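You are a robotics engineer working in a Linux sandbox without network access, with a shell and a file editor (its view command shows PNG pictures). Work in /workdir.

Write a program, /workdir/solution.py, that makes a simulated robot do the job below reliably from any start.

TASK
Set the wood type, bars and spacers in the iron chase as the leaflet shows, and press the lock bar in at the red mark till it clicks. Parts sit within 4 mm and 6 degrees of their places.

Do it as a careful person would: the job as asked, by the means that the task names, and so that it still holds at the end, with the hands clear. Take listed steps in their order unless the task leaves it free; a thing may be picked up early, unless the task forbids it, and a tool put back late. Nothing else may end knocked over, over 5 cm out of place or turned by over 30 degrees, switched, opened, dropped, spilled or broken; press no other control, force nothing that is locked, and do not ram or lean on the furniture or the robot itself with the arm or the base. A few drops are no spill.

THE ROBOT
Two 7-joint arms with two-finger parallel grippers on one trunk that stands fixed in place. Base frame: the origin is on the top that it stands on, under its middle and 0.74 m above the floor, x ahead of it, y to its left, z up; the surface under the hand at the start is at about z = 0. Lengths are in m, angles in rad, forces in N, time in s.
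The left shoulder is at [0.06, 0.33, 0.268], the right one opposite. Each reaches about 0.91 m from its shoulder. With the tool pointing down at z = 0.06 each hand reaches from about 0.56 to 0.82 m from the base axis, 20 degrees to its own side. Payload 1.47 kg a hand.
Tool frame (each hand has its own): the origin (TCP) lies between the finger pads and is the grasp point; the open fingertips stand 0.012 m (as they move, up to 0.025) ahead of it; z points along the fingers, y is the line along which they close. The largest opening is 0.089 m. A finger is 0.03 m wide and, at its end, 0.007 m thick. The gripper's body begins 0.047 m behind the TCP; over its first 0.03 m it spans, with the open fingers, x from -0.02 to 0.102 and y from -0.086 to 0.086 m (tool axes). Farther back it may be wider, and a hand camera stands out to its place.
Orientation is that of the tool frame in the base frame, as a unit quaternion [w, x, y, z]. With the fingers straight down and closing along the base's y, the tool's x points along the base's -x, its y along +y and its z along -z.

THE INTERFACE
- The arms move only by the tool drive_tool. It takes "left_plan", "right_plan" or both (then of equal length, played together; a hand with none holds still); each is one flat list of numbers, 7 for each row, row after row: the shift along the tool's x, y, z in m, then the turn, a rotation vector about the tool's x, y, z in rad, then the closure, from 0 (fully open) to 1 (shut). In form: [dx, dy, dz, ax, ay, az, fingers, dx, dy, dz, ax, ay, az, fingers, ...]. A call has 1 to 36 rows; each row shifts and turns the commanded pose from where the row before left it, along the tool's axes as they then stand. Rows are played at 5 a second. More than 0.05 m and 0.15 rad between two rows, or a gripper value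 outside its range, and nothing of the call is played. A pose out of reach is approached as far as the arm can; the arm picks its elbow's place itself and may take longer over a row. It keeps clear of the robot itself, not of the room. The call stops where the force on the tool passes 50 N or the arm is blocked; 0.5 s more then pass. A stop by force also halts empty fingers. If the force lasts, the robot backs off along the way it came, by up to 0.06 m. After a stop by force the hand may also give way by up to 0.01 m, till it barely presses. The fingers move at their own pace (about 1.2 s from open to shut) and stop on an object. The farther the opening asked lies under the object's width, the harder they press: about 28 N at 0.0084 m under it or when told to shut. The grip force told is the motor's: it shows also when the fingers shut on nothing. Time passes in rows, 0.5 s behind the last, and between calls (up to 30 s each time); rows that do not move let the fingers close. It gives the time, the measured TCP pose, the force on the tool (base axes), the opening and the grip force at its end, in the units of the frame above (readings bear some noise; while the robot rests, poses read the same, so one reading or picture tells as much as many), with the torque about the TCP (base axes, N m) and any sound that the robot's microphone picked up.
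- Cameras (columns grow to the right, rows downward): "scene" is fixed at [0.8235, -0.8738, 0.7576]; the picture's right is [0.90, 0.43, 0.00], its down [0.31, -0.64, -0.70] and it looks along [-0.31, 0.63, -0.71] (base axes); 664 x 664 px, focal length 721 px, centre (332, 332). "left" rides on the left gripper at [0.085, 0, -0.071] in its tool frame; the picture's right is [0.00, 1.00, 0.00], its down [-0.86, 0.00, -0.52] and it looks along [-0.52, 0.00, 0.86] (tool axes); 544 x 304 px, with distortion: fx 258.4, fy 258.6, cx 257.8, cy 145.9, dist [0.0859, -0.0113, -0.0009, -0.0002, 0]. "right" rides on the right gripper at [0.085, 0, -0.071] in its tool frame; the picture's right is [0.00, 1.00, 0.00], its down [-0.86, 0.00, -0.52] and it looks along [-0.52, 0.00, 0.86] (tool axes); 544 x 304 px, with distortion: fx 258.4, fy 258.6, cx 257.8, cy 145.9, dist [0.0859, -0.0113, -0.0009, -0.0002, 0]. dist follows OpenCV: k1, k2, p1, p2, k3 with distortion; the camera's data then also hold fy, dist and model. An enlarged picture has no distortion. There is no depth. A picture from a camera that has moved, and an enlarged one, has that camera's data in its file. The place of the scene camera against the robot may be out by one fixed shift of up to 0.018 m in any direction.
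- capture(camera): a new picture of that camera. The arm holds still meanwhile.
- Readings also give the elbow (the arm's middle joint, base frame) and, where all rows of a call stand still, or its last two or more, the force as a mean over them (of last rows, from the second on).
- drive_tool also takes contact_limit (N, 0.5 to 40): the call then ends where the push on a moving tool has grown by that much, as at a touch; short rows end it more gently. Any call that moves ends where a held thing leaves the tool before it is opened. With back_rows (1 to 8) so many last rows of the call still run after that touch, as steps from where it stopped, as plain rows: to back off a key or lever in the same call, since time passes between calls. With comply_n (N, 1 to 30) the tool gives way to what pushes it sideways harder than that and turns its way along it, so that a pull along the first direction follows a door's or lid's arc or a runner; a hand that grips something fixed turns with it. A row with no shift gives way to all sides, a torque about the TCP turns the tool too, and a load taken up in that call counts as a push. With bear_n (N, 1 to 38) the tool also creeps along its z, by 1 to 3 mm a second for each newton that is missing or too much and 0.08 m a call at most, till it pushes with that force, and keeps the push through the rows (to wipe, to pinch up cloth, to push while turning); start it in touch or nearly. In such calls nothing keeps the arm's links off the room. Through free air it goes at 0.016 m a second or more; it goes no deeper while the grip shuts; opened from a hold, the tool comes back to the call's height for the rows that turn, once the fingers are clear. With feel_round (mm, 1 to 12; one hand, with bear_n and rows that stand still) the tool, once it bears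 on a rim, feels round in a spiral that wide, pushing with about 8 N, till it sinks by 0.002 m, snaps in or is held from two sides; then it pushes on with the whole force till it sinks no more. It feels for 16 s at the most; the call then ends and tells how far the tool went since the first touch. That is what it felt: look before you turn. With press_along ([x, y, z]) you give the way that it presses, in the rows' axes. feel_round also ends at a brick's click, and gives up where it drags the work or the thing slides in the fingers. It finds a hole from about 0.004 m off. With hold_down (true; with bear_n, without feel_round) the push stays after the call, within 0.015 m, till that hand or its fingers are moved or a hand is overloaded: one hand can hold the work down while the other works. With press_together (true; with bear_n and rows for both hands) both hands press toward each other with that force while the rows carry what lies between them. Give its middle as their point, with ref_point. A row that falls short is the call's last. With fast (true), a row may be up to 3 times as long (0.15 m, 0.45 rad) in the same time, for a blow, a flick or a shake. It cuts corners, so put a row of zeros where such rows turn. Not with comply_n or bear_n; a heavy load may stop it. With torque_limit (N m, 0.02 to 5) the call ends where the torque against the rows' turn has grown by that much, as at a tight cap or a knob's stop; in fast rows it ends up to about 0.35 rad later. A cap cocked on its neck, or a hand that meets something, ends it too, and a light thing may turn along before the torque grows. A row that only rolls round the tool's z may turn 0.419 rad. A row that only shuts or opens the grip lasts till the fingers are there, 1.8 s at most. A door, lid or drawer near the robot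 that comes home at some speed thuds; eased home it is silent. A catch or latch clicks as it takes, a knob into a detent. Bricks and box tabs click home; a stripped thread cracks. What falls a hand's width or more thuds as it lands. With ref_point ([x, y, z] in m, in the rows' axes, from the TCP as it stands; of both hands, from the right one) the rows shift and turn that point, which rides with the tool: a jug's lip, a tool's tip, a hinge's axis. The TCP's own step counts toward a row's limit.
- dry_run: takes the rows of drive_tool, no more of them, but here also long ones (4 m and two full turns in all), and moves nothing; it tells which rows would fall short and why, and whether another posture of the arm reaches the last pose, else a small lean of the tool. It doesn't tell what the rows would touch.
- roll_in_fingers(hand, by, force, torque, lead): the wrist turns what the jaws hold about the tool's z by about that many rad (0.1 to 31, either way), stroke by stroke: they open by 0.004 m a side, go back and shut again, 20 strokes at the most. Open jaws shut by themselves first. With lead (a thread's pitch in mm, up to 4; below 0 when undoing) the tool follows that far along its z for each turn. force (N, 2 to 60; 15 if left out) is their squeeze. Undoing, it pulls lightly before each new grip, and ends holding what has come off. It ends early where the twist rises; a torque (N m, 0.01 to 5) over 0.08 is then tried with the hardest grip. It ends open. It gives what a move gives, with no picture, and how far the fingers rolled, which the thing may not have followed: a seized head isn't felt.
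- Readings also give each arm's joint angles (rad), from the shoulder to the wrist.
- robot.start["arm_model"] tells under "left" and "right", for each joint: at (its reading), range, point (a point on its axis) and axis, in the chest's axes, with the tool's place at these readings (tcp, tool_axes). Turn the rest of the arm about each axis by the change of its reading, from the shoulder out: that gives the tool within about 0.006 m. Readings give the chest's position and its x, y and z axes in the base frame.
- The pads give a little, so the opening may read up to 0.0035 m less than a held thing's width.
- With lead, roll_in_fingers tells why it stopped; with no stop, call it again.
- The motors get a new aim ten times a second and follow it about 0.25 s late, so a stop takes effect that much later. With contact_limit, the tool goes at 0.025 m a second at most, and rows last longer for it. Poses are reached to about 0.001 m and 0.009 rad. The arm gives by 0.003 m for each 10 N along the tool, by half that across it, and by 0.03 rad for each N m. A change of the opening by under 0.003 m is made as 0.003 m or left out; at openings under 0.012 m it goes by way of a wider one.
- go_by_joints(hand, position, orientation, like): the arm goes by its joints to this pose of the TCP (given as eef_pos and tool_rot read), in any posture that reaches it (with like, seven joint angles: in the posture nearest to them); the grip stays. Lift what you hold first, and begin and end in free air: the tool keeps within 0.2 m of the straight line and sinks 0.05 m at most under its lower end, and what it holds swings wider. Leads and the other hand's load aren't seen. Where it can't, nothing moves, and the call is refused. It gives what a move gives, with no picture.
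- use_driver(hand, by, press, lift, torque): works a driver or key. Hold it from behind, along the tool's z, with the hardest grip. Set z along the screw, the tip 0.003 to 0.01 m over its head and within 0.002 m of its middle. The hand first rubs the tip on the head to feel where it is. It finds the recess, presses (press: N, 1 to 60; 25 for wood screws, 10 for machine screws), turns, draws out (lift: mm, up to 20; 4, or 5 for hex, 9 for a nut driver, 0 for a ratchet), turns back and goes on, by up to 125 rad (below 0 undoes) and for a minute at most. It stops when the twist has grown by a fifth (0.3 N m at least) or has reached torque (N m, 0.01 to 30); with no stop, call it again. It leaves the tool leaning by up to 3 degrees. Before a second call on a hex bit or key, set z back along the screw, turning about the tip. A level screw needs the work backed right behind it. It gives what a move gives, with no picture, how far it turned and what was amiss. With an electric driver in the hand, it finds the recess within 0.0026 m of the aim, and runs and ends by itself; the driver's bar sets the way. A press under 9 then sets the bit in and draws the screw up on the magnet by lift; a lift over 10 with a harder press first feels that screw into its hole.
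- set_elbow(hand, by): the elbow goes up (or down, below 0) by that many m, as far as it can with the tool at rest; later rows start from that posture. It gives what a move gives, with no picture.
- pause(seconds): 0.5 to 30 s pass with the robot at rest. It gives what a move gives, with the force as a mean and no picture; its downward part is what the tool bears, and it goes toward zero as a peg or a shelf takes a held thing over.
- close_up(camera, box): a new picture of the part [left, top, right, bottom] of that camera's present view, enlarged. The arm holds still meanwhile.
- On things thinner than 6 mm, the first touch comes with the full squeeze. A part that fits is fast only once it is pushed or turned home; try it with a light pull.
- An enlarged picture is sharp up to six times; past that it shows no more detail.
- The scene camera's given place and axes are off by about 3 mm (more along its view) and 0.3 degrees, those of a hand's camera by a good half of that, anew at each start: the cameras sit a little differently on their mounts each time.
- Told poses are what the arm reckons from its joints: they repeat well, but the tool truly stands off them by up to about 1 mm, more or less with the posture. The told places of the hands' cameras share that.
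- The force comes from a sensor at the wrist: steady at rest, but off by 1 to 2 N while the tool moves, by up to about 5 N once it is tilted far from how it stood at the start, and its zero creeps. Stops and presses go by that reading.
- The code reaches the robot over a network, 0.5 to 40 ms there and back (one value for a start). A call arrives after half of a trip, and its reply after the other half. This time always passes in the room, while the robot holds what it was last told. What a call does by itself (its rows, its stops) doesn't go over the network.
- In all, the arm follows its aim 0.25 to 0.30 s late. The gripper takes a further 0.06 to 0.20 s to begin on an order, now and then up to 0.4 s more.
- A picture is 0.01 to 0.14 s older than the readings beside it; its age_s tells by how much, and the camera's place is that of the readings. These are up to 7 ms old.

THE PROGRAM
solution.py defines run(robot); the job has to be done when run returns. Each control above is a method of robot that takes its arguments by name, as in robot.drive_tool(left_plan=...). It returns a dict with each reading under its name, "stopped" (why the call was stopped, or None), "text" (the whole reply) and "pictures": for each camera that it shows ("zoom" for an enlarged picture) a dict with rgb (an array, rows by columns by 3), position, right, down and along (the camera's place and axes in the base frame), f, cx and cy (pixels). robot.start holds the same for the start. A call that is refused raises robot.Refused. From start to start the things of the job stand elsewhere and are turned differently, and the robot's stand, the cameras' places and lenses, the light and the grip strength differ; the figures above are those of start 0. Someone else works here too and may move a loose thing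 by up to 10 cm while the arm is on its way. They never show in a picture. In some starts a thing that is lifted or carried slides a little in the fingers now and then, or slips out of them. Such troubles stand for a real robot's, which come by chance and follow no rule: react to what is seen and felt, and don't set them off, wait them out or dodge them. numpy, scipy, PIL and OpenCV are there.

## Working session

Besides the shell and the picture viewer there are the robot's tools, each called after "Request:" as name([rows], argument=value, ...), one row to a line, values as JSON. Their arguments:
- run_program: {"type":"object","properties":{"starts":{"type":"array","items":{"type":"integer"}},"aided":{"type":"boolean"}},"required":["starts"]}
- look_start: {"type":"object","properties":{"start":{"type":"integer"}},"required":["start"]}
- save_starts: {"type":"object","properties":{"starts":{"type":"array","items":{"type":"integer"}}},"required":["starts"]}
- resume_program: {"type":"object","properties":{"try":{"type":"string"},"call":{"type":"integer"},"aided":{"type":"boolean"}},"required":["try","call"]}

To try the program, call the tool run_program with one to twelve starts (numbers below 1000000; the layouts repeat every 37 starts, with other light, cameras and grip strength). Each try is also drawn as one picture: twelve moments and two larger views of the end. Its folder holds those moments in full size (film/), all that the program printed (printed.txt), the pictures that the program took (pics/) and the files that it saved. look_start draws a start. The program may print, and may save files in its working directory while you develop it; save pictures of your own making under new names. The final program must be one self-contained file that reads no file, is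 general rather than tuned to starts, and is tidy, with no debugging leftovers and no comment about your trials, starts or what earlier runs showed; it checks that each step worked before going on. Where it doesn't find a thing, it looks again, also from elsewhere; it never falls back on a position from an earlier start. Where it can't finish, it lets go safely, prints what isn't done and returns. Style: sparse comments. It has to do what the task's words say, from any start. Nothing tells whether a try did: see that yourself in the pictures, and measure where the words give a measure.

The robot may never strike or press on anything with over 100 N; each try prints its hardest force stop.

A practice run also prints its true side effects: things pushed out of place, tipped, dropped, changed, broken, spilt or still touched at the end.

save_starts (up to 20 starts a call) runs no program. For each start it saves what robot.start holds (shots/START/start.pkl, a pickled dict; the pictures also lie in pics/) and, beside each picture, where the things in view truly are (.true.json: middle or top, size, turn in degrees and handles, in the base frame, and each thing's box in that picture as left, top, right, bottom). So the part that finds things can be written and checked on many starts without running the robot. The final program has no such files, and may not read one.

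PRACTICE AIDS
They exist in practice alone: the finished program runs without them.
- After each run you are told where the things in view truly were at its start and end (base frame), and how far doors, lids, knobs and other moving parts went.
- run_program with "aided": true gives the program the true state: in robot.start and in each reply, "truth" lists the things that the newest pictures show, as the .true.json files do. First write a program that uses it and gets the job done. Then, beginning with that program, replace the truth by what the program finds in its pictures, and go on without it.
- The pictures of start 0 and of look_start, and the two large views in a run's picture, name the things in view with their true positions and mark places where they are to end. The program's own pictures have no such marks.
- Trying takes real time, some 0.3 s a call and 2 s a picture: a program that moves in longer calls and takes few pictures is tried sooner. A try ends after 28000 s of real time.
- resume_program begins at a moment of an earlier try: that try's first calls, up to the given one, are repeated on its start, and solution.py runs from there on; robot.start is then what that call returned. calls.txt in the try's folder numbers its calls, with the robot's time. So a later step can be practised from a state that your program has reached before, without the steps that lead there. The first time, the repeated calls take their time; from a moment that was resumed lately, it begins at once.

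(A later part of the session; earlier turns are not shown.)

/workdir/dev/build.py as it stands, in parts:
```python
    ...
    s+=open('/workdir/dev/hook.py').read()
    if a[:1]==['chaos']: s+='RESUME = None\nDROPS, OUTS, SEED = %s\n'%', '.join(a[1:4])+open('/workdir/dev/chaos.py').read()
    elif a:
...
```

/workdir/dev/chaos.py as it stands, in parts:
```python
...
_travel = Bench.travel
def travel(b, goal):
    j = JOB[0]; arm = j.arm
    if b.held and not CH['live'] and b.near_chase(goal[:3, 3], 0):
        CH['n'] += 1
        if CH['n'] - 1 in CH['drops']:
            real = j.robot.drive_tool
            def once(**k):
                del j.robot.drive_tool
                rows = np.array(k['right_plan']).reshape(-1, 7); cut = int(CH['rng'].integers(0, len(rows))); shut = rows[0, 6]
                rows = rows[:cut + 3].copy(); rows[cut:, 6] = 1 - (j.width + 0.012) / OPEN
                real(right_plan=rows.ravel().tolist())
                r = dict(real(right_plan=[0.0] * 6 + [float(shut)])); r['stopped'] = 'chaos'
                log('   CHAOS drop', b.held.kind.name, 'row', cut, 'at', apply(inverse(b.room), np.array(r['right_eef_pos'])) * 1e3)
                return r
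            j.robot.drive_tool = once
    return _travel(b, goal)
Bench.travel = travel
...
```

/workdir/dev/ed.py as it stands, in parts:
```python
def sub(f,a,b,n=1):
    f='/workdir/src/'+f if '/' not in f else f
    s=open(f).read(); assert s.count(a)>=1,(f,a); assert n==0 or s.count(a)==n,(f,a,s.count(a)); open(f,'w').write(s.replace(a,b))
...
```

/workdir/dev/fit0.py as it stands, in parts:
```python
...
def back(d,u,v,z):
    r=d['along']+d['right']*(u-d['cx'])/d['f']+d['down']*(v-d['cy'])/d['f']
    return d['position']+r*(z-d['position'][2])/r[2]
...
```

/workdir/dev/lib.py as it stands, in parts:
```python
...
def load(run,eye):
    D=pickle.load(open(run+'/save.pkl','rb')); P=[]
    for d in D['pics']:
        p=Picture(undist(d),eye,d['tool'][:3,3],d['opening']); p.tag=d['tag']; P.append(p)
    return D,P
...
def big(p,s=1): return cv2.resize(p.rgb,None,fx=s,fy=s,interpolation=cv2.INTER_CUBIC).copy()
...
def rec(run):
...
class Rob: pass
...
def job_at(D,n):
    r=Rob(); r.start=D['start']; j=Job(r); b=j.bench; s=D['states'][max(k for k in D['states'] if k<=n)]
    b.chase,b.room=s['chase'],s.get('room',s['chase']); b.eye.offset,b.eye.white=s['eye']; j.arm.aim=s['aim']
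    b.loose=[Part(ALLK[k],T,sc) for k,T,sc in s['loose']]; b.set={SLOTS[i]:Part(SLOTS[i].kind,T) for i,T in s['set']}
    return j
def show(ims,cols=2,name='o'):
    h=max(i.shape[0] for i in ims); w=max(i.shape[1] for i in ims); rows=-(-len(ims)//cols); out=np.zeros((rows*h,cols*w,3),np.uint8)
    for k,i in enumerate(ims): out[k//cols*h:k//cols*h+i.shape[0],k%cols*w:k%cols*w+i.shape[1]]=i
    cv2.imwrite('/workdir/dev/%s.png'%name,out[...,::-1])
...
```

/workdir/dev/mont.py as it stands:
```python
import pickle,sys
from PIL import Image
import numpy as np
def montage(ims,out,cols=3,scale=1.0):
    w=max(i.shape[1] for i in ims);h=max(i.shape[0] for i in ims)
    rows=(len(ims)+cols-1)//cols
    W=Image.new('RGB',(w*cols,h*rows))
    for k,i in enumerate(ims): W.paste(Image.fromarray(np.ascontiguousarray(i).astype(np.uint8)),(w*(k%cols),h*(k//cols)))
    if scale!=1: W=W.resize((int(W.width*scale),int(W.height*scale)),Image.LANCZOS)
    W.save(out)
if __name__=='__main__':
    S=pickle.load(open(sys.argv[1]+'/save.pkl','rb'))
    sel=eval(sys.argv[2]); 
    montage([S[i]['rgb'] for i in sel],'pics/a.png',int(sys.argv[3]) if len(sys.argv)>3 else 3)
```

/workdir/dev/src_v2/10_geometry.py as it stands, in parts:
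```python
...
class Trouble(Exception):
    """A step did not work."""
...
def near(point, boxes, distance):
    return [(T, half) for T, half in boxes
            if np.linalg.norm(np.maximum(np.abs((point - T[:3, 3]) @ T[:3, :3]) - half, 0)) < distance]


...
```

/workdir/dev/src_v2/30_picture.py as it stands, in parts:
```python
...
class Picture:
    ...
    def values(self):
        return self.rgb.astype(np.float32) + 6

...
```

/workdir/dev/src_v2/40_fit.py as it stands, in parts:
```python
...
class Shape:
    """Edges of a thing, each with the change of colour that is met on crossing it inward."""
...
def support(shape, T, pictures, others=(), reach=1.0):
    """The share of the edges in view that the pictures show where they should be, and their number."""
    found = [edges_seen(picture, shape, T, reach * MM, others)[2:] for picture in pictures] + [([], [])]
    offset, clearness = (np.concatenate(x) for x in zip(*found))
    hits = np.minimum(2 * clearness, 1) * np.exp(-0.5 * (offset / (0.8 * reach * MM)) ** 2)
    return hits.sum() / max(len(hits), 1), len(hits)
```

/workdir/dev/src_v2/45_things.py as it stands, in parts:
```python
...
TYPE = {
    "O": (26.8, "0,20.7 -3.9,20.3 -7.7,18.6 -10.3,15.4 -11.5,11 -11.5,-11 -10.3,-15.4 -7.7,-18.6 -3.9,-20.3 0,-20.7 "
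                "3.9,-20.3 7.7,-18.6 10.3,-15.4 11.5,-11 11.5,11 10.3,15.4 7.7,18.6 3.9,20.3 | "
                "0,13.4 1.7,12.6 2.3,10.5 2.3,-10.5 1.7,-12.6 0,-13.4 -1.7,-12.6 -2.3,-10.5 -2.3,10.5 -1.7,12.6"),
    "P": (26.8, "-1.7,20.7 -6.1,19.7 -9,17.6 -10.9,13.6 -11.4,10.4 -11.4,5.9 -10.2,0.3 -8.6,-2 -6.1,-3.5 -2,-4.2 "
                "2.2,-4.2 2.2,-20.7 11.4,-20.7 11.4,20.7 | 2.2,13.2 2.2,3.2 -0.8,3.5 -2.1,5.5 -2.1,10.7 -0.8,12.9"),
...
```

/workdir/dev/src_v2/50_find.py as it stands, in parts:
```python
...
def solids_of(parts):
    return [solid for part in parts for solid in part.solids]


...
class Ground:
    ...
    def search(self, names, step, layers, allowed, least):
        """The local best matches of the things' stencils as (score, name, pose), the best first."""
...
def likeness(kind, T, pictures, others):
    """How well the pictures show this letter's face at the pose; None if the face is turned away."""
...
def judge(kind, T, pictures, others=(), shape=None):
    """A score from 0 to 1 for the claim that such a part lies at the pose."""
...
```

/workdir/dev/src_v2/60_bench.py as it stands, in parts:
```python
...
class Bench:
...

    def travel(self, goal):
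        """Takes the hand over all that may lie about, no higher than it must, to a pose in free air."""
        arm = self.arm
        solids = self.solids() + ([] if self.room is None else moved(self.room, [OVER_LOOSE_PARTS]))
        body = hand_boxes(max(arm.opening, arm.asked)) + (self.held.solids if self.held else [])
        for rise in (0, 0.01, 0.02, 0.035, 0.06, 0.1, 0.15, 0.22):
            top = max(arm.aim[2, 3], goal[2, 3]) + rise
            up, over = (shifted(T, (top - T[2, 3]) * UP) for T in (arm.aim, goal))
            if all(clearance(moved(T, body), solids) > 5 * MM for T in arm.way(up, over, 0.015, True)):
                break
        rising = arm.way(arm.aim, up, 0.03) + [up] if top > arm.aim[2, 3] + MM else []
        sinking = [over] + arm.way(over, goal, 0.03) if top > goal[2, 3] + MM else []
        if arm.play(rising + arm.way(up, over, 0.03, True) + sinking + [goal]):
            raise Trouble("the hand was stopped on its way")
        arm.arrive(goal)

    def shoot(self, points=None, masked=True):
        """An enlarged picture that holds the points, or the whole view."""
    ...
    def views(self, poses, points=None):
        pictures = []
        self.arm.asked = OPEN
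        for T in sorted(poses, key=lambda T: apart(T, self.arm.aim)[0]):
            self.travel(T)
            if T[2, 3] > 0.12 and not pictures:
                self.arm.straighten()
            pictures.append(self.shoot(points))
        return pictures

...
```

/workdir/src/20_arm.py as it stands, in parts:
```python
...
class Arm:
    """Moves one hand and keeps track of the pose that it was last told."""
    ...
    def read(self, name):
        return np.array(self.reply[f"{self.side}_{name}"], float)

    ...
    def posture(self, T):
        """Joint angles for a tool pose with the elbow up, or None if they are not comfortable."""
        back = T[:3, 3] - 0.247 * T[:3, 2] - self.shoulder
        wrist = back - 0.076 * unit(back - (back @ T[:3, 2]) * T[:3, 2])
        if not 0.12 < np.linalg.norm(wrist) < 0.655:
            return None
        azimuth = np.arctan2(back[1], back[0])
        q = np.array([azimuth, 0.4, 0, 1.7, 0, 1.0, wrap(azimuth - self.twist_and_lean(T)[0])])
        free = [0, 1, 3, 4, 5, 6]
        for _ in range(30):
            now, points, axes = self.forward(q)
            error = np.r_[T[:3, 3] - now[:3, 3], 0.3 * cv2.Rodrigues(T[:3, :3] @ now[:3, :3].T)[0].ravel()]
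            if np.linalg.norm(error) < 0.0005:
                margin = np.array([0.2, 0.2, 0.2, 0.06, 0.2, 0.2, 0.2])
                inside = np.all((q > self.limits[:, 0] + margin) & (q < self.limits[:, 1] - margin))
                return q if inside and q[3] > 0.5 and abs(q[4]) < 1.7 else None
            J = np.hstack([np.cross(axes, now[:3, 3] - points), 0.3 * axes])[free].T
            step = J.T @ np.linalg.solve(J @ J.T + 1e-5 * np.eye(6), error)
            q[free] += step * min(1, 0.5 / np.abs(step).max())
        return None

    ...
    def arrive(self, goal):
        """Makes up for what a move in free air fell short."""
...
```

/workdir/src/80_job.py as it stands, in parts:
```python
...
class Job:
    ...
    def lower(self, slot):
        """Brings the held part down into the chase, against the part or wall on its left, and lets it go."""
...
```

```bash
cd /workdir; cat dev/lib.py dev/ed.py dev/k1.py; cat > dev/p1.py <<'E'
import pickle,sys,numpy as np
start,P=pickle.load(open('/workdir/runs/018_start0/probe.pkl','rb'))
print(len(P))
for p in P[:3]: print(p[:5]); print(p[6][:900]); print()
E
python3 dev/p1.py
```

```text
import sys,glob,pickle,time,json; sys.path.insert(0,'/workdir/dev')
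from mont import montage
for _f in sorted(glob.glob('/workdir/src/*.py')): exec(compile(open(_f).read(),_f,'exec'))
np.set_printoptions(precision=2,suppress=True,linewidth=200)
RUNS=sorted(glob.glob('/workdir/runs/00[89]_start*'),key=lambda r:int(r.split('start')[1]))
def undist(d):
    if 'dist' not in d: return d
    K=np.array([[d['f'],0,d['cx']-.5],[0,d['fy'],d['cy']-.5],[0,0,1]]); K2=K.copy(); K2[1,1]=d['f']
    e=dict(d); e['rgb']=cv2.undistort(d['rgb'],K,np.array(d['dist']),None,K2); return e
def load(run,eye):
    D=pickle.load(open(run+'/save.pkl','rb')); P=[]
    for d in D['pics']:
        p=Picture(undist(d),eye,d['tool'][:3,3],d['opening']); p.tag=d['tag']; P.append(p)
    return D,P
def dots(im,px,col,s=1):
    for u in px:
        if np.all(np.abs(u)<5000): cv2.circle(im,(int((u[0]+.5)*s*16-8),int((u[1]+.5)*s*16-8)),10,col,-1,cv2.LINE_AA,4)
def big(p,s=1): return cv2.resize(p.rgb,None,fx=s,fy=s,interpolation=cv2.INTER_CUBIC).copy()
def kind_of(t):
    n=t['name']
    return KINDS[n[-1].upper()] if 'letter' in n else KINDS['spacer'] if 'spacer' in n else KINDS['lock'] if 'lock' in n else KINDS['bar'] if 'bar' in n else None
def truth_pose(t): return pose(t['centre'],[0,0,t['yaw']*DEG])
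def draw(im,p,shape,T,col=(0,255,0),s=1,others=()):
    X,g,o,w=edges_seen(p,shape,T,0.001,others)
    if len(X): dots(im,p.pixels(X),col,s)
def rundir(r): return sorted(glob.glob('/workdir/runs/%s*'%r))[-1]
def rec(run):
    run=rundir(run); D=pickle.load(open(run+'/rec.pkl','rb')); eye=Eye()
    if isinstance(D,tuple): D=dict(start=D[0],rec=D[1],first=0,looks=[],states={int(f[-7:-4]):pickle.load(open(f,'rb')) for f in sorted(glob.glob(run+'/state_*.pkl'))})
    S=D['states']; R=dict(enumerate(D['rec'],D['first']+1))
    if S: eye.offset,eye.white=S[min(S)]['eye']
    P={}; op=D['start']['right_grip_width']; tcp=np.array(D['start']['right_eef_pos'])
    for i,(n,k,r) in R.items():
        if 'right_grip_width' in r: op=r['right_grip_width']; tcp=np.array(r['right_eef_pos'])
        if n=='close_up' and k['camera']=='right' and r: P[i]=Picture(r['pictures']['zoom'],eye,tcp,op); P[i].truth=r.get('truth')
    return R,P,S,D
class Rob: pass
def kkey(k): return k.name if k.name != 'block' else 'block' + BLOCKS[k].name
ALLK = {kkey(k): k for k in [*KINDS.values(), *BLOCKS]}
def job_at(D,n):
    r=Rob(); r.start=D['start']; j=Job(r); b=j.bench; s=D['states'][max(k for k in D['states'] if k<=n)]
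    b.chase,b.room=s['chase'],s.get('room',s['chase']); b.eye.offset,b.eye.white=s['eye']; j.arm.aim=s['aim']
    b.loose=[Part(ALLK[k],T,sc) for k,T,sc in s['loose']]; b.set={SLOTS[i]:Part(SLOTS[i].kind,T) for i,T in s['set']}
    return j
def show(ims,cols=2,name='o'):
    h=max(i.shape[0] for i in ims); w=max(i.shape[1] for i in ims); rows=-(-len(ims)//cols); out=np.zeros((rows*h,cols*w,3),np.uint8)
    for k,i in enumerate(ims): out[k//cols*h:k//cols*h+i.shape[0],k%cols*w:k%cols*w+i.shape[1]]=i
    cv2.imwrite('/workdir/dev/%s.png'%name,out[...,::-1])
def wire(im,p,boxes,col,s=1):
    for T,h in boxes:
        c=p.pixels(apply(T,CORNERS*h))
        for i in range(8):
            for b in (1,2,4):
                if i&b==0: cv2.line(im,tuple(((c[i]+.5)*s*16-8).astype(int)),tuple(((c[i|b]+.5)*s*16-8).astype(int)),col,1,cv2.LINE_AA,4)
def sub(f,a,b,n=1):
    f='/workdir/src/'+f if '/' not in f else f
    s=open(f).read(); assert s.count(a)>=1,(f,a); assert n==0 or s.count(a)==n,(f,a,s.count(a)); open(f,'w').write(s.replace(a,b))
def between(f,a,b,new):
    f='/workdir/src/'+f if '/' not in f else f
    s=open(f).read(); i=s.index(a); j=s.index(b,i) if b else len(s); open(f,'w').write(s[:i]+new+s[j:])
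# replay looks: k1.py RUN FROM TO name
from lib import *
import lib
run,a,b,name=sys.argv[1],int(sys.argv[2]),int(sys.argv[3]),sys.argv[4]
R,P,S,D=rec(run)
T=[t for i,(n,k,r) in R.items() if a-4<=i<=b for t in r.get('truth') or [] if t['name'].endswith(name)]
C=S[min(S)]['room']; tr=T[-1] if len(sys.argv)<6 else min(T,key=lambda t:np.linalg.norm(apply(inverse(C),t['centre'])[:2]*1e3-eval(sys.argv[5])))
c=np.array(tr['centre']); print('truth',apply(inverse(C),c)*1e3,tr['yaw'],tr['tilt'])
def txt(p): return '%s d=%s tilt %.0f sc %.2f'%(p.kind.name,C[:3,:3].T@(p.place-c)*1e3,tilt_of(p.T)/DEG,p.score)
_po=lib.part_of; _g=lib.grow; _t=lib.tumbled; V=[False]
def po(name,top,picture,pictures,fixed,others):
    V[0]=np.linalg.norm((top[:3,3]-c)[:2])<0.035
    if V[0]: print('   seed',name,C[:3,:3].T@(top[:3,3]-c)*1e3,end=' ')
    r=_po(name,top,picture,pictures,fixed,others)
    if V[0]: print('=>',txt(r) if r else None)
    return r
def g(*a):
    r=_g(*a)
    if V[0]: print('[',txt(r),']',end=' ')
    return r
def t(*a):
    r=_t(*a)
    if V[0]: print('[',txt(r),']',end=' ')
    return r
lib.part_of,lib.grow,lib.tumbled=po,g,t
ims=[]
for L in D['looks']:
    if not a<=L['n']<=b: continue
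    pics=[P[i] for i in sorted(P) if i<=L['n']][-L['count']:] if L['count'] else []
    vis=[bool(p.shows(c[None])[0]) for p in pics]
    if not any(vis): continue
    fixed=moved(L['room'],ROOM)+moved(L['chase'],[FLOOR,*WALLS])+[s for i,T in L['set'] for s in moved(T,SLOTS[i].kind.solids)]
    target=L['target']; middle=np.r_[target[:2],max(L['chase'][2,3]+15*MM,target[2]+8*MM)]
    print('look',L['n'],apply(inverse(C),target)*1e3,vis)
    found=find_parts(pics,middle,L['distance'],fixed,lambda x:apply(inverse(C),x)[...,1]<0.2)
    near_=[p for p in found if np.linalg.norm(p.place-c)<0.035]
    print('  found',[txt(p) for p in near_])
    for p in pics:
        im=big(p,2)
        for q in near_: draw(im,p,q.kind.shape,q.T,s=2)
        u=(p.pixels(c[None])[0]*2).astype(int); im=np.pad(im,((130,130),(130,130),(0,0)))
        if 0<=u[0]<im.shape[1]-260 and 0<=u[1]<im.shape[0]-260: ims.append(im[u[1]:u[1]+260,u[0]:u[0]+260])
if ims: show(ims[:10],5)
120
(-40, 0.03, 0, 0, 9)
right hand would fall short: row 25, 26, 27, 28, 29, 30, 31 (row 25: the arm would meet the robot's body; short by 0.008 m and 0.0 rad; no clear posture reaches the last pose from here; it does with the tool turned by [0.332, 0.401, 0.0] rad about the base axes)

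(-40, 0.03, 0, 30, 10)
right hand would fall short: row 23, 24, 25, 26, 27, 28, 29, 30, 31, 32 (row 23: the arm would meet the robot's body; short by 0.015 m and 0.0 rad; no clear posture reaches the last pose from here)

(-40, 0.03, 90, 0, 9)
right hand would fall short: row 26, 27, 28, 29, 30, 31 (row 26: the arm would meet the robot's body; short by 0.015 m and 0.0 rad; no clear posture reaches the last pose from here)
```

```bash
cd /workdir; cat > dev/p1.py <<'E'
from lib import *
start,P=pickle.load(open('/workdir/runs/018_start0/probe.pkl','rb'))
r=Rob(); r.start=start; arm=Arm(r,'right'); print(arm.limits.T, arm.shoulder)
for az,z,h,lean,n,Ts,text in P:
    m=re.search(r'\(row (\d+): ([^;]*)',text)
    k=int(m.group(1))-n if m else None
    ok=[arm.posture(T) for T in Ts]
    last=max([i for i,q in enumerate(ok) if q is not None],default=None)
    def info(i):
        if i is None or not 0<=i<len(Ts): return '-'
        T=Ts[i]; q=ok[i]; back=T[:3,3]-0.247*T[:3,2]-arm.shoulder
        return 'r %.3f back %.3f/%.3f q %s'%(np.linalg.norm((T[:3,3]-arm.shoulder)[:2]),np.linalg.norm(back[:2]),back[2],None if q is None else q[[1,3,5]])
    bad = k is not None and last is not None and k<=last
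    print('%4d %.2f %4d %3d'%(az,z,h,lean),'BAD' if bad else '   ',(m.group(2)[-22:] if m else ''),'|',info(k),'| mine',info(last))
E
cd dev; python3 p1.py
```

```text
[[-3.05 -2.02 -3.05 -0.05 -3.05 -1.66 -3.05]
 [ 3.05  2.06  3.05  3.16  3.05  3.11  3.05]] [ 0.06 -0.33  0.27]
 -40 0.03    0   0      meet the robot's body | r 0.180 back 0.180/0.009 q None | mine r 0.240 back 0.240/0.009 q [-0.31  3.06  0.4 ]
 -40 0.03    0  30      meet the robot's body | r 0.225 back 0.101/-0.024 q None | mine r 0.330 back 0.206/-0.024 q [ 0.12  3.09 -0.59]
 -40 0.03   90   0      meet the robot's body | r 0.165 back 0.165/0.009 q None | mine r 0.240 back 0.240/0.009 q [-0.31  3.06  0.4 ]
 -40 0.03   90  30      meet the robot's body | r 0.150 back 0.194/-0.024 q None | mine r 0.180 back 0.218/-0.024 q [-0.34  3.08  0.77]
 -40 0.03  270   0      meet the robot's body | r 0.180 back 0.180/0.009 q None | mine r 0.240 back 0.240/0.009 q [-0.31  3.06  0.4 ]
 -40 0.03  270  30      meet the robot's body | r 0.150 back 0.194/-0.024 q None | mine r 0.180 back 0.218/-0.024 q [-0.34  3.08  0.77]
 -40 0.12    0   0      meet the robot's body | r 0.120 back 0.120/0.099 q None | mine r 0.195 back 0.195/0.099 q [-0.99  3.09  1.04]
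 -40 0.12    0  30     (1 is at the shoulder) | r 0.270 back 0.146/0.066 q None | mine r 0.345 back 0.221/0.066 q [-0.46  3.08 -0.  ]
 -40 0.12   90   0      meet the robot's body | r 0.150 back 0.150/0.099 q None | mine r 0.195 back 0.195/0.099 q [-0.99  3.09  1.04]
 -40 0.12   90  30      meet the robot's body | r 0.135 back 0.183/0.066 q None | mine r 0.150 back 0.194/0.066 q [-0.94  3.09  1.35]
 -40 0.12  270   0      meet the robot's body | r 0.150 back 0.150/0.099 q None | mine r 0.195 back 0.195/0.099 q [-0.99  3.09  1.04]
 -40 0.12  270  30      meet the robot's body | r 0.135 back 0.183/0.066 q None | mine r 0.150 back 0.194/0.066 q [-0.94  3.09  1.35]
 -40 0.21    0   0 BAD  meet the robot's body | r 0.105 back 0.105/0.189 q [-1.58  2.97  1.75] | mine r 0.090 back 0.090/0.189 q [-1.66  2.97  1.83]
 -40 0.21    0  30     (1 is at the shoulder) | r 0.195 back 0.071/0.156 q None | mine r 0.285 back 0.161/0.156 q [-1.2   3.1   0.71]
 -40 0.21   90   0 BAD  meet the robot's body | r 0.150 back 0.150/0.189 q [-1.32  2.93  1.54] | mine r 0.090 back 0.090/0.189 q [-1.66  2.97  1.83]
 -40 0.21   90  30 BAD  meet the robot's body | r 0.150 back 0.194/0.156 q [-1.05  2.87  1.67] | mine r 0.090 back 0.153/0.156 q [-1.27  2.92  1.92]
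 -40 0.21  270   0 BAD  meet the robot's body | r 0.135 back 0.135/0.189 q [-1.41  2.94  1.61] | mine r 0.090 back 0.090/0.189 q [-1.66  2.97  1.83]
 -40 0.21  270  30 BAD  meet the robot's body | r 0.135 back 0.183/0.156 q [-1.11  2.89  1.73] | mine r 0.090 back 0.153/0.156 q [-1.27  2.92  1.92]
 -40 0.33    0   0      | - | mine r 0.090 back 0.090/0.309 q [-1.37  2.56  1.95]
 -40 0.33    0  30      | - | mine r 0.135 back 0.011/0.276 q [-1.8   2.79  1.63]
 -40 0.33   90   0      | - | mine r 0.090 back 0.090/0.309 q [-1.37  2.56  1.95]
 -40 0.33   90  30      | - | mine r 0.090 back 0.153/0.276 q [-1.12  2.53  2.17]
 -40 0.33  270   0      | - | mine r 0.090 back 0.090/0.309 q [-1.37  2.56  1.95]
 -40 0.33  270  30      | - | mine r 0.090 back 0.153/0.276 q [-1.13  2.53  2.17]
   0 0.03    0   0      meet the robot's body | r 0.180 back 0.180/0.009 q None | mine r 0.240 back 0.240/0.009 q [-0.31  3.06  0.4 ]
   0 0.03    0  30      meet the robot's body | r 0.225 back 0.101/-0.024 q None | mine r 0.330 back 0.206/-0.024 q [ 0.12  3.09 -0.59]
   0 0.03   90   0      meet the robot's body | r 0.165 back 0.165/0.009 q None | mine r 0.240 back 0.240/0.009 q [-0.31  3.06  0.4 ]
   0 0.03   90  30      meet the robot's body | r 0.150 back 0.194/-0.024 q None | mine r 0.180 back 0.218/-0.024 q [-0.34  3.08  0.77]
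   0 0.03  270   0      meet the robot's body | r 0.180 back 0.180/0.009 q None | mine r 0.240 back 0.240/0.009 q [-0.31  3.06  0.4 ]
   0 0.03  270  30      meet the robot's body | r 0.150 back 0.194/-0.024 q None | mine r 0.180 back 0.218/-0.024 q [-0.34  3.08  0.77]
   0 0.12    0   0      meet the robot's body | r 0.120 back 0.120/0.099 q None | mine r 0.195 back 0.195/0.099 q [-0.99  3.09  1.04]
   0 0.12    0  30      meet the robot's body | r 0.285 back 0.161/0.066 q None | mine r 0.345 back 0.221/0.066 q [-0.46  3.08 -0.  ]
   0 0.12   90   0      meet the robot's body | r 0.150 back 0.150/0.099 q None | mine r 0.195 back 0.195/0.099 q [-0.99  3.09  1.04]
   0 0.12   90  30      meet the robot's body | r 0.135 back 0.183/0.066 q None | mine r 0.150 back 0.194/0.066 q [-0.94  3.09  1.35]
   0 0.12  270   0      meet the robot's body | r 0.150 back 0.150/0.099 q None | mine r 0.195 back 0.195/0.099 q [-0.99  3.09  1.04]
   0 0.12  270  30 BAD  meet the robot's body | r 0.150 back 0.194/0.066 q [-0.94  3.09  1.35] | mine r 0.150 back 0.194/0.066 q [-0.94  3.09  1.35]
   0 0.21    0   0 BAD  meet the robot's body | r 0.105 back 0.105/0.189 q [-1.58  2.97  1.75] | mine r 0.090 back 0.090/0.189 q [-1.66  2.97  1.83]
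   0 0.21    0  30     (1 is at the shoulder) | r 0.195 back 0.071/0.156 q None | mine r 0.285 back 0.161/0.156 q [-1.2   3.1   0.71]
   0 0.21   90   0 BAD  meet the robot's body | r 0.150 back 0.150/0.189 q [-1.32  2.93  1.54] | mine r 0.090 back 0.090/0.189 q [-1.66  2.97  1.83]
   0 0.21   90  30 BAD  meet the robot's body | r 0.135 back 0.183/0.156 q [-1.11  2.89  1.73] | mine r 0.090 back 0.153/0.156 q [-1.27  2.92  1.92]
   0 0.21  270   0 BAD  meet the robot's body | r 0.150 back 0.150/0.189 q [-1.32  2.93  1.54] | mine r 0.090 back 0.090/0.189 q [-1.66  2.97  1.83]
   0 0.21  270  30 BAD  meet the robot's body | r 0.135 back 0.183/0.156 q [-1.11  2.89  1.73] | mine r 0.090 back 0.153/0.156 q [-1.27  2.92  1.92]
   0 0.33    0   0      | - | mine r 0.090 back 0.090/0.309 q [-1.37  2.56  1.95]
   0 0.33    0  30      | - | mine r 0.135 back 0.011/0.276 q [-1.8   2.79  1.63]
   0 0.33   90   0      | - | mine r 0.090 back 0.090/0.309 q [-1.37  2.56  1.95]
   0 0.33   90  30      | - | mine r 0.090 back 0.153/0.276 q [-1.12  2.53  2.17]
   0 0.33  270   0      | - | mine r 0.090 back 0.090/0.309 q [-1.37  2.56  1.95]
   0 0.33  270  30      | - | mine r 0.090 back 0.153/0.276 q [-1.13  2.53  2.17]
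  30 0.03    0   0      meet the robot's body | r 0.180 back 0.180/0.009 q None | mine r 0.240 back 0.240/0.009 q [-0.31  3.06  0.4 ]
  30 0.03    0  30      meet the robot's body | r 0.240 back 0.116/-0.024 q None | mine r 0.330 back 0.206/-0.024 q [ 0.12  3.09 -0.59]
  30 0.03   90   0      meet the robot's body | r 0.165 back 0.165/0.009 q None | mine r 0.240 back 0.240/0.009 q [-0.31  3.06  0.4 ]
  30 0.03   90  30      meet the robot's body | r 0.150 back 0.194/-0.024 q None | mine r 0.180 back 0.218/-0.024 q [-0.34  3.08  0.77]
  30 0.03  270   0      meet the robot's body | r 0.165 back 0.165/0.009 q None | mine r 0.240 back 0.240/0.009 q [-0.31  3.06  0.4 ]
  30 0.03  270  30      meet the robot's body | r 0.150 back 0.194/-0.024 q None | mine r 0.180 back 0.218/-0.024 q [-0.34  3.08  0.77]
  30 0.12    0   0      meet the robot's body | r 0.120 back 0.120/0.099 q None | mine r 0.195 back 0.195/0.099 q [-0.99  3.09  1.04]
  30 0.12    0  30      meet the robot's body | r 0.285 back 0.161/0.066 q None | mine r 0.345 back 0.221/0.066 q [-0.46  3.08 -0.  ]
  30 0.12   90   0      meet the robot's body | r 0.150 back 0.150/0.099 q None | mine r 0.195 back 0.195/0.099 q [-0.99  3.09  1.04]
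  30 0.12   90  30      meet the robot's body | r 0.135 back 0.183/0.066 q None | mine r 0.150 back 0.194/0.066 q [-0.94  3.09  1.35]
  30 0.12  270   0      meet the robot's body | r 0.150 back 0.150/0.099 q None | mine r 0.195 back 0.195/0.099 q [-0.99  3.09  1.04]
  30 0.12  270  30      meet the robot's body | r 0.135 back 0.183/0.066 q None | mine r 0.150 back 0.194/0.066 q [-0.94  3.09  1.35]
  30 0.21    0   0 BAD  meet the robot's body | r 0.120 back 0.120/0.189 q [-1.49  2.96  1.68] | mine r 0.090 back 0.090/0.189 q [-1.66  2.97  1.83]
  30 0.21    0  30     (1 is at the shoulder) | r 0.195 back 0.071/0.156 q None | mine r 0.285 back 0.161/0.156 q [-1.2   3.1   0.71]
  30 0.21   90   0 BAD  meet the robot's body | r 0.135 back 0.135/0.189 q [-1.41  2.94  1.61] | mine r 0.090 back 0.090/0.189 q [-1.66  2.97  1.83]
  30 0.21   90  30 BAD  meet the robot's body | r 0.135 back 0.183/0.156 q [-1.11  2.89  1.73] | mine r 0.090 back 0.153/0.156 q [-1.27  2.92  1.92]
  30 0.21  270   0 BAD  meet the robot's body | r 0.150 back 0.150/0.189 q [-1.32  2.93  1.54] | mine r 0.090 back 0.090/0.189 q [-1.66  2.97  1.83]
  30 0.21  270  30 BAD  meet the robot's body | r 0.135 back 0.183/0.156 q [-1.11  2.89  1.73] | mine r 0.090 back 0.153/0.156 q [-1.27  2.92  1.92]
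  30 0.33    0   0      | - | mine r 0.090 back 0.090/0.309 q [-1.37  2.56  1.95]
  30 0.33    0  30      | - | mine r 0.135 back 0.011/0.276 q [-1.8   2.79  1.63]
  30 0.33   90   0      | - | mine r 0.090 back 0.090/0.309 q [-1.37  2.56  1.95]
  30 0.33   90  30      | - | mine r 0.090 back 0.153/0.276 q [-1.12  2.53  2.17]
  30 0.33  270   0      | - | mine r 0.090 back 0.090/0.309 q [-1.37  2.56  1.95]
  30 0.33  270  30      | - | mine r 0.090 back 0.153/0.276 q [-1.13  2.53  2.17]
  60 0.03    0   0      meet the robot's body | r 0.180 back 0.180/0.009 q None | mine r 0.240 back 0.240/0.009 q [-0.31  3.06  0.4 ]
  60 0.03    0  30     (1 is at the shoulder) | r 0.285 back 0.161/-0.024 q None | mine r 0.330 back 0.206/-0.024 q [ 0.12  3.09 -0.59]
  60 0.03   90   0     (1 is at the shoulder) | r 0.165 back 0.165/0.009 q None | mine r 0.240 back 0.240/0.009 q [-0.31  3.06  0.4 ]
  60 0.03   90  30      meet the robot's body | r 0.150 back 0.194/-0.024 q None | mine r 0.180 back 0.218/-0.024 q [-0.34  3.08  0.77]
  60 0.03  270   0      meet the robot's body | r 0.180 back 0.180/0.009 q None | mine r 0.240 back 0.240/0.009 q [-0.31  3.06  0.4 ]
  60 0.03  270  30      meet the robot's body | r 0.135 back 0.183/-0.024 q None | mine r 0.180 back 0.218/-0.024 q [-0.34  3.08  0.77]
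  60 0.12    0   0      meet the robot's body | r 0.120 back 0.120/0.099 q None | mine r 0.195 back 0.195/0.099 q [-0.99  3.09  1.04]
  60 0.12    0  30      meet the robot's body | r 0.285 back 0.161/0.066 q None | mine r 0.345 back 0.221/0.066 q [-0.46  3.08 -0.  ]
  60 0.12   90   0      meet the robot's body | r 0.150 back 0.150/0.099 q None | mine r 0.195 back 0.195/0.099 q [-0.99  3.09  1.04]
  60 0.12   90  30      meet the robot's body | r 0.135 back 0.183/0.066 q None | mine r 0.150 back 0.194/0.066 q [-0.94  3.09  1.35]
  60 0.12  270   0      meet the robot's body | r 0.150 back 0.150/0.099 q None | mine r 0.195 back 0.195/0.099 q [-0.99  3.09  1.04]
  60 0.12  270  30      meet the robot's body | r 0.135 back 0.183/0.066 q None | mine r 0.150 back 0.194/0.066 q [-0.94  3.09  1.35]
  60 0.21    0   0 BAD  meet the robot's body | r 0.105 back 0.105/0.189 q [-1.58  2.97  1.75] | mine r 0.090 back 0.090/0.189 q [-1.66  2.97  1.83]
  60 0.21    0  30     (1 is at the shoulder) | r 0.195 back 0.071/0.156 q None | mine r 0.285 back 0.161/0.156 q [-1.2   3.1   0.71]
  60 0.21   90   0 BAD  meet the robot's body | r 0.150 back 0.150/0.189 q [-1.32  2.93  1.54] | mine r 0.090 back 0.090/0.189 q [-1.66  2.97  1.83]
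  60 0.21   90  30 BAD  meet the robot's body | r 0.150 back 0.194/0.156 q [-1.05  2.87  1.67] | mine r 0.090 back 0.153/0.156 q [-1.27  2.92  1.92]
  60 0.21  270   0 BAD  meet the robot's body | r 0.150 back 0.150/0.189 q [-1.32  2.93  1.54] | mine r 0.090 back 0.090/0.189 q [-1.66  2.97  1.83]
  60 0.21  270  30 BAD  meet the robot's body | r 0.135 back 0.183/0.156 q [-1.11  2.89  1.73] | mine r 0.090 back 0.153/0.156 q [-1.27  2.92  1.92]
  60 0.33    0   0      | - | mine r 0.090 back 0.090/0.309 q [-1.37  2.56  1.95]
  60 0.33    0  30      | - | mine r 0.135 back 0.011/0.276 q [-1.8   2.79  1.63]
  60 0.33   90   0      | - | mine r 0.090 back 0.090/0.309 q [-1.37  2.56  1.95]
  60 0.33   90  30      | - | mine r 0.090 back 0.153/0.276 q [-1.12  2.53  2.17]
  60 0.33  270   0      | - | mine r 0.090 back 0.090/0.309 q [-1.37  2.56  1.95]
  60 0.33  270  30      | - | mine r 0.090 back 0.153/0.276 q [-1.13  2.53  2.17]
  90 0.03    0   0 BAD  meet the robot's body | r 0.390 back 0.390/0.009 q [0.14 2.54 0.45] | mine r 0.240 back 0.240/0.009 q [-0.31  3.06  0.4 ]
  90 0.03    0  30 BAD  meet the robot's body | r 0.405 back 0.281/-0.024 q [ 0.22  2.85 -0.46] | mine r 0.330 back 0.206/-0.024 q [ 0.12  3.09 -0.59]
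  90 0.03   90   0 BAD  meet the robot's body | r 0.405 back 0.405/0.009 q [0.18 2.49 0.47] | mine r 0.240 back 0.240/0.009 q [-0.31  3.06  0.4 ]
  90 0.03   90  30 BAD  meet the robot's body | r 0.405 back 0.423/-0.024 q [0.28 2.37 0.78] | mine r 0.180 back 0.218/-0.024 q [-0.34  3.08  0.77]
  90 0.03  270   0 BAD  meet the robot's body | r 0.405 back 0.405/0.009 q [0.18 2.49 0.47] | mine r 0.240 back 0.240/0.009 q [-0.31  3.06  0.4 ]
  90 0.03  270  30 BAD  meet the robot's body | - | mine r 0.180 back 0.218/-0.024 q [-0.34  3.08  0.77]
  90 0.12    0   0 BAD  meet the robot's body | r 0.345 back 0.345/0.099 q [-0.25  2.64  0.75] | mine r 0.195 back 0.195/0.099 q [-0.99  3.09  1.04]
  90 0.12    0  30 BAD  meet the robot's body | r 0.375 back 0.251/0.066 q [-0.32  2.98 -0.04] | mine r 0.345 back 0.221/0.066 q [-0.46  3.08 -0.  ]
  90 0.12   90   0 BAD  meet the robot's body | r 0.345 back 0.345/0.099 q [-0.25  2.64  0.75] | mine r 0.195 back 0.195/0.099 q [-0.99  3.09  1.04]
  90 0.12   90  30      meet the robot's body | r 0.135 back 0.183/0.066 q None | mine r 0.150 back 0.194/0.066 q [-0.94  3.09  1.35]
  90 0.12  270   0      meet the robot's body | r 0.150 back 0.150/0.099 q None | mine r 0.195 back 0.195/0.099 q [-0.99  3.09  1.04]
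  90 0.12  270  30 BAD  meet the robot's body | r 0.420 back 0.438/0.066 q [0.09 2.3  0.98] | mine r 0.150 back 0.194/0.066 q [-0.94  3.09  1.35]
  90 0.21    0   0 BAD  meet the robot's body | r 0.330 back 0.330/0.189 q [-0.46  2.53  1.07] | mine r 0.090 back 0.090/0.189 q [-1.66  2.97  1.83]
  90 0.21    0  30 BAD  meet the robot's body | r 0.375 back 0.251/0.156 q [-0.64  2.87  0.39] | mine r 0.285 back 0.161/0.156 q [-1.2   3.1   0.71]
  90 0.21   90   0 BAD  meet the robot's body | r 0.345 back 0.345/0.189 q [-0.41  2.49  1.06] | mine r 0.090 back 0.090/0.189 q [-1.66  2.97  1.83]
  90 0.21   90  30 BAD  meet the robot's body | r 0.135 back 0.183/0.156 q [-1.11  2.89  1.73] | mine r 0.090 back 0.153/0.156 q [-1.27  2.92  1.92]
  90 0.21  270   0 BAD  meet the robot's body | r 0.150 back 0.150/0.189 q [-1.32  2.93  1.54] | mine r 0.090 back 0.090/0.189 q [-1.66  2.97  1.83]
  90 0.21  270  30 BAD  meet the robot's body | r 0.420 back 0.438/0.156 q [-0.06  2.2   1.2 ] | mine r 0.090 back 0.153/0.156 q [-1.27  2.92  1.92]
  90 0.33    0   0      | - | mine r 0.090 back 0.090/0.309 q [-1.37  2.56  1.95]
  90 0.33    0  30      | - | mine r 0.135 back 0.011/0.276 q [-1.8   2.79  1.63]
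  90 0.33   90   0      | - | mine r 0.090 back 0.090/0.309 q [-1.37  2.56  1.95]
  90 0.33   90  30      | - | mine r 0.090 back 0.153/0.276 q [-1.12  2.53  2.17]
  90 0.33  270   0      | - | mine r 0.090 back 0.090/0.309 q [-1.37  2.56  1.95]
  90 0.33  270  30 BAD  meet the robot's body | r 0.405 back 0.423/0.276 q [-0.19  2.    1.5 ] | mine r 0.090 back 0.153/0.276 q [-1.13  2.53  2.17]
```

```bash
cd /workdir; cp -r src dev/src_v3; cd dev; python3 - <<'E'
from ed import *
sub('20_arm.py','''        if not 0.12 < np.linalg.norm(wrist) < 0.655:
            return None
''','''        cramped = np.linalg.norm((T[:3, 3] - self.shoulder)[:2]) < 0.175 or min(T[0, 3], back[0] + self.shoulder[0]) < 0.15
        if cramped or not 0.12 < np.linalg.norm(wrist) < 0.655:
            return None
''')
sub('60_bench.py','''            raise Trouble("the hand was stopped on its way")
        arm.arrive(goal)
''','''            raise Trouble("the hand was stopped on its way")
        if exact:
            arm.arrive(goal)
''')
sub('60_bench.py','def travel(self, goal):','def travel(self, goal, exact=True):')
sub('60_bench.py','''            self.travel(T)
            if T[2, 3] > 0.12''','''            self.travel(T, exact=False)
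            if T[2, 3] > 0.12''')
sub('/workdir/dev/chaos.py','def travel(b, goal):','def travel(b, goal, **kw):')
sub('/workdir/dev/chaos.py','return _travel(b, goal)','return _travel(b, goal, **kw)')
E
ls ../runs | tr '\n' ' '; grep -n "CHAOS\|inspect 1[0-6]" ../runs/017_start9/log.txt | cut -c1-260 | head -40
```

```text
002_start0 003_start0 004_start0 005_start0 006_start0 007_start0 008_start0 009_start1 009_start10 009_start12 009_start16 009_start17 009_start3 009_start4 009_start6 009_start7 009_start8 010_start0 011_start0 012_start0 013_start0 013_start1 014_start1 015_start0 015_start12 015_start16 015_start8 016_start10 016_start11 016_start12 016_start17 016_start3 016_start4 016_start6 016_start7 017_start13 017_start14 017_start15 017_start18 017_start19 017_start2 017_start5 017_start9 018_start0 10:CHAOS {16, 10, 3} {6: 4, 12: 9}
44:   CHAOS drop N row 10 at [ 27.8 -30.8  64.2]
80:   CHAOS took out 4 P with 6 set, to [  0. -55.   2.]
109:   CHAOS drop P row 11 at [  90.1 -125.    84.6]
163:   CHAOS drop I row 4 at [-218.5   36.2   65.8]
172:   #672 inspect 10/10 I(0.3,0.4,0.1|0.98) TRUE-EST [ 0.1 -0.2 -0.4] yaw -0 tilt 0 
178:   #699 inspect 11/11 ba(-0.4,1.3,-0.1|0.64) D(0.3,1.2,-0.1|0.96) TRUE-EST [-0.3 -0.2 -0.4] yaw 0 tilt 0 
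185:   #726 inspect 12/12 U(-1.3,0.0,0.1|0.96) TRUE-EST [-1.2 -0.2 -0.4] yaw -0 tilt 0 
186:   CHAOS took out 9 I with 12 set, to [ -35. -160.  -12.]
192:   #762 inspect 13/13 I(-2.8,2.3,-0.1|0.76) T(0.2,0.9,0.2|0.96) TRUE-EST [-1.2 -0.4 -0.4] yaw -0 tilt 0 
198:   #790 inspect 14/14 ba(0.2,1.4,0.2|0.57) I(-3.4,2.1,-0.1|0.55) S(-0.5,1.0,-0.7|0.87) TRUE-EST [ 0.3 -0.3 -0.4] yaw 1 tilt 0 
206:   #820 inspect 15/15 ba(0.2,1.4,0.2|0.44) I(-3.4,2.1,-0.1|0.57) ba(-0.4,1.9,-0.2|0.91) TRUE-EST [-0.8 -0.4 -0.4] yaw 0 tilt 0 
212:   #845 inspect 16/16 ba(-0.5,0.7,0.0|0.93) sp(-0.9,0.9,0.0|0.98) N(-0.7,1.1,0.0|0.94) sp(1.0,0.9,0.0|0.98) E(-0.2,0.9,0.0|0.94) P(-0.3,0.8,0.1|0.95) O(0.6,1.0,-0.2|0.93) ba(0.2,1.4,0.2|0.52) O(-0.7,1.8,-0.2|0.96) I(-3.3,2.1,-0.0|0.56) D(-0.8,1.6,-0.0|0.98
217:   #856 inspect 16/16 ba(-0.3,0.5,-0.0|0.89) sp(-0.6,0.5,0.1|0.92) N(-0.6,0.8,-0.0|0.91) sp(0.9,0.6,0.0|0.93) E(-0.2,0.5,0.0|0.88) P(-0.3,0.4,0.0|0.93) O(0.6,0.8,-0.5|0.87) ba(0.2,1.4,0.2|0.45) O(-0.5,1.8,-0.4|0.93) I(-3.2,2.1,0.1|0.53) D(-0.7,1.6,-0.1|0.9
```

```bash
cd /workdir/dev; cat > s1.py <<'E'
from lib import *
R,P,S,D=rec('017_start9')
ims=[]
for n in (762,856):
    ids=[i for i in sorted(P) if i<=n][-2:]
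    for i in ids: ims.append(big(P[i],1)); print(P[i].rgb.shape)
show(ims,2)
E
python3 s1.py; cat ../runs/01[67]*/log.txt | grep -o " [A-Z]([^)]*|[0-9.]*)" | sed 's/(.*|/ /;s/)//' | awk '{printf "%s %.1f\n",$1,$2-0.049}' | sort | uniq -c | awk '{printf "%s:%s=%s ",$2,$3,$1}'
```

```text
(307, 544, 3)
(307, 544, 3)
(307, 544, 3)
(307, 544, 3)
D:0.8=2 D:0.9=40 E:0.4=1 E:0.7=1 E:0.8=15 E:0.9=51 I:0.5=4 I:0.7=2 I:0.8=1 I:0.9=35 I:1.0=2 N:0.8=14 N:0.9=48 O:0.6=1 O:0.7=1 O:0.8=31 O:0.9=62 P:0.4=2 P:0.8=7 P:0.9=58 S:0.8=22 S:0.9=11 T:0.8=1 T:0.9=30 U:0.8=1 U:0.9=33 
```

View /workdir/dev/o.png

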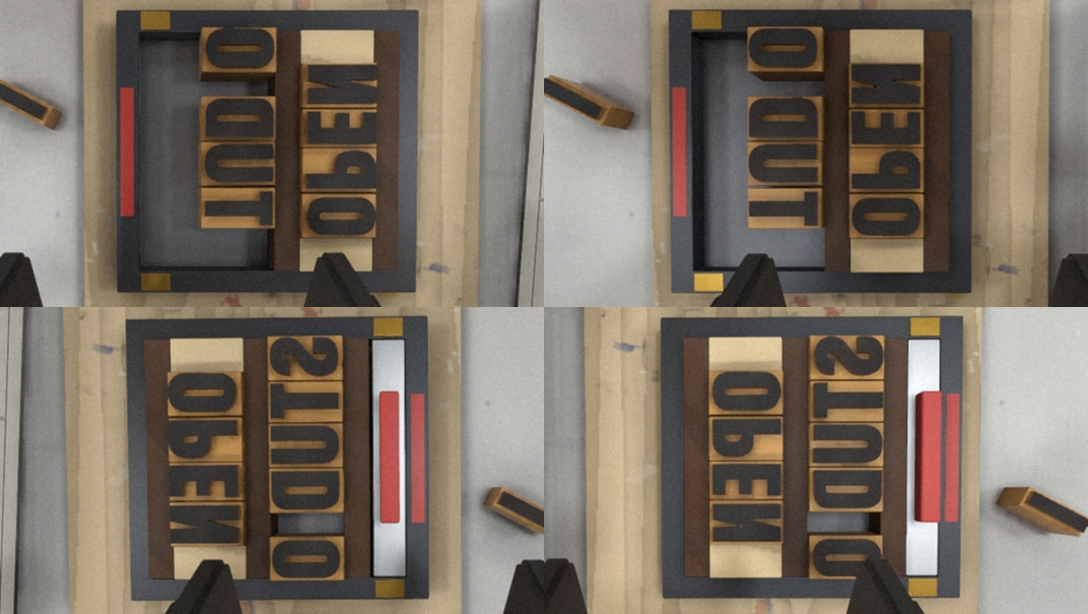

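```bash
cd /workdir/dev; cat > s2.py <<'E'
from lib import *
import multiprocessing as mp
def ends_of(kind):
    s=kind.top; k=np.abs(s.along[:,0])>0.7
    return Shape(s.solids,list(zip(s.points[k],s.along[k],s.inward[k],s.normals[k],s.change[k])))
def go(run):
    R,P,S,D=rec(run); out=[]
    ns=[int(m) for m in re.findall(r'#(\d+) inspect',open(rundir(run)+'/log.txt').read())]
    for n in ns:
        nx=[k for k in S if k>=n]
        if not nx or min(nx)>n+1: continue
        j=job_at(D,min(nx)); b=j.bench; pics=[P[i] for i in sorted(P) if i<=n][-2:]
        for slot,part in b.set.items():
            k=slot.kind
            if not k.letter: continue
            others=near(part.place,b.fixed+solids_of(x for x in b.set.values() if x is not part),0.11)
            tr=[t for p in pics for t in p.truth or [] if t['name'].endswith(' '+k.name.lower())]
            d=min([np.linalg.norm(t['centre']-part.place) for t in tr]+[1])
            e=support(ends_of(k),part.T,pics,others)
            out.append((run,n,k.name,d,judge(k,part.T,pics,others,k.top),likeness(k,part.T,pics,others) or -1,e[0],e[1]))
    return out
runs=[r.split('/')[-1] for r in glob.glob('/workdir/runs/01[67]_*')]
runs=[r+'' for r in runs]
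import lib
lib.rundir=lambda r:'/workdir/runs/'+r
rundir=lib.rundir
with mp.Pool(8) as p: O=sum(p.map(go,runs),[])
for nm in TYPE:
    A=np.array([o[4:] for o in O if o[2]==nm and o[3]<0.004]); print(nm,len(A),'min',A.min(0),'p1',np.percentile(A,1,0),'med',np.median(A,0))
for o in O:
    if o[3]>=0.004 or o[4]<0.75 or o[6]<0.6: print(o[:3],np.array(o[3:]))
E
nproc; time python3 s2.py
```

```text
2
O 283 min [ 0.64  0.57  0.64 18.  ] p1 [ 0.8   0.81  0.75 18.  ] med [ 0.91  0.91  0.88 24.  ]
P 209 min [ 0.81  0.84  0.71 30.  ] p1 [ 0.83  0.85  0.74 30.  ] med [ 0.93  0.91  0.85 30.  ]
E 220 min [ 0.66  0.58  0.67 52.  ] p1 [ 0.79  0.85  0.7  52.  ] med [ 0.92  0.91  0.84 52.  ]
N 242 min [ 0.78  0.81  0.64 23.  ] p1 [ 0.78  0.84  0.66 23.  ] med [ 0.92  0.89  0.86 24.  ]
S 27 min [ 0.82  0.85  0.84 44.  ] p1 [ 0.82  0.85  0.84 44.  ] med [ 0.88  0.89  0.88 54.  ]
T 38 min [ 0.85  0.88  0.87 27.  ] p1 [ 0.85  0.88  0.87 28.11] med [ 0.93  0.94  0.93 30.  ]
U 52 min [ 0.86  0.88  0.85 24.  ] p1 [ 0.87  0.88  0.86 24.  ] med [ 0.96  0.93  0.92 24.  ]
D 84 min [ 0.86  0.78  0.81 32.  ] p1 [ 0.88  0.82  0.84 32.  ] med [ 0.96  0.92  0.93 32.  ]
I 94 min [ 0.78  0.71  0.48 12.  ] p1 [ 0.86  0.8   0.76 12.  ] med [ 0.97  0.89  0.95 12.  ]
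('017_start15', 322, 'E') [ 0.    0.7   0.79  0.81 52.  ]
('017_start15', 552, 'I') [ 0.    0.78  0.71  0.48 12.  ]
('017_start18', 384, 'P') [ 0.    0.47  0.51  0.45 30.  ]
('017_start18', 407, 'P') [ 0.01  0.49  0.55  0.49 30.  ]
('017_start9', 762, 'I') [ 0.14  0.76  0.66  0.58 12.  ]
('017_start9', 790, 'I') [ 0.14  0.55  0.45  0.48 12.  ]
('017_start9', 820, 'I') [ 0.14  0.57  0.47  0.53 12.  ]
('017_start19', 294, 'E') [ 0.    0.66  0.58  0.73 52.  ]
('017_start5', 642, 'E') [ 0.01  0.48  0.39  0.43 52.  ]
('017_start14', 516, 'O') [ 0.    0.64  0.57  0.64 24.  ]
real	0m16.627s
user	0m29.278s
sys	0m2.798s
```

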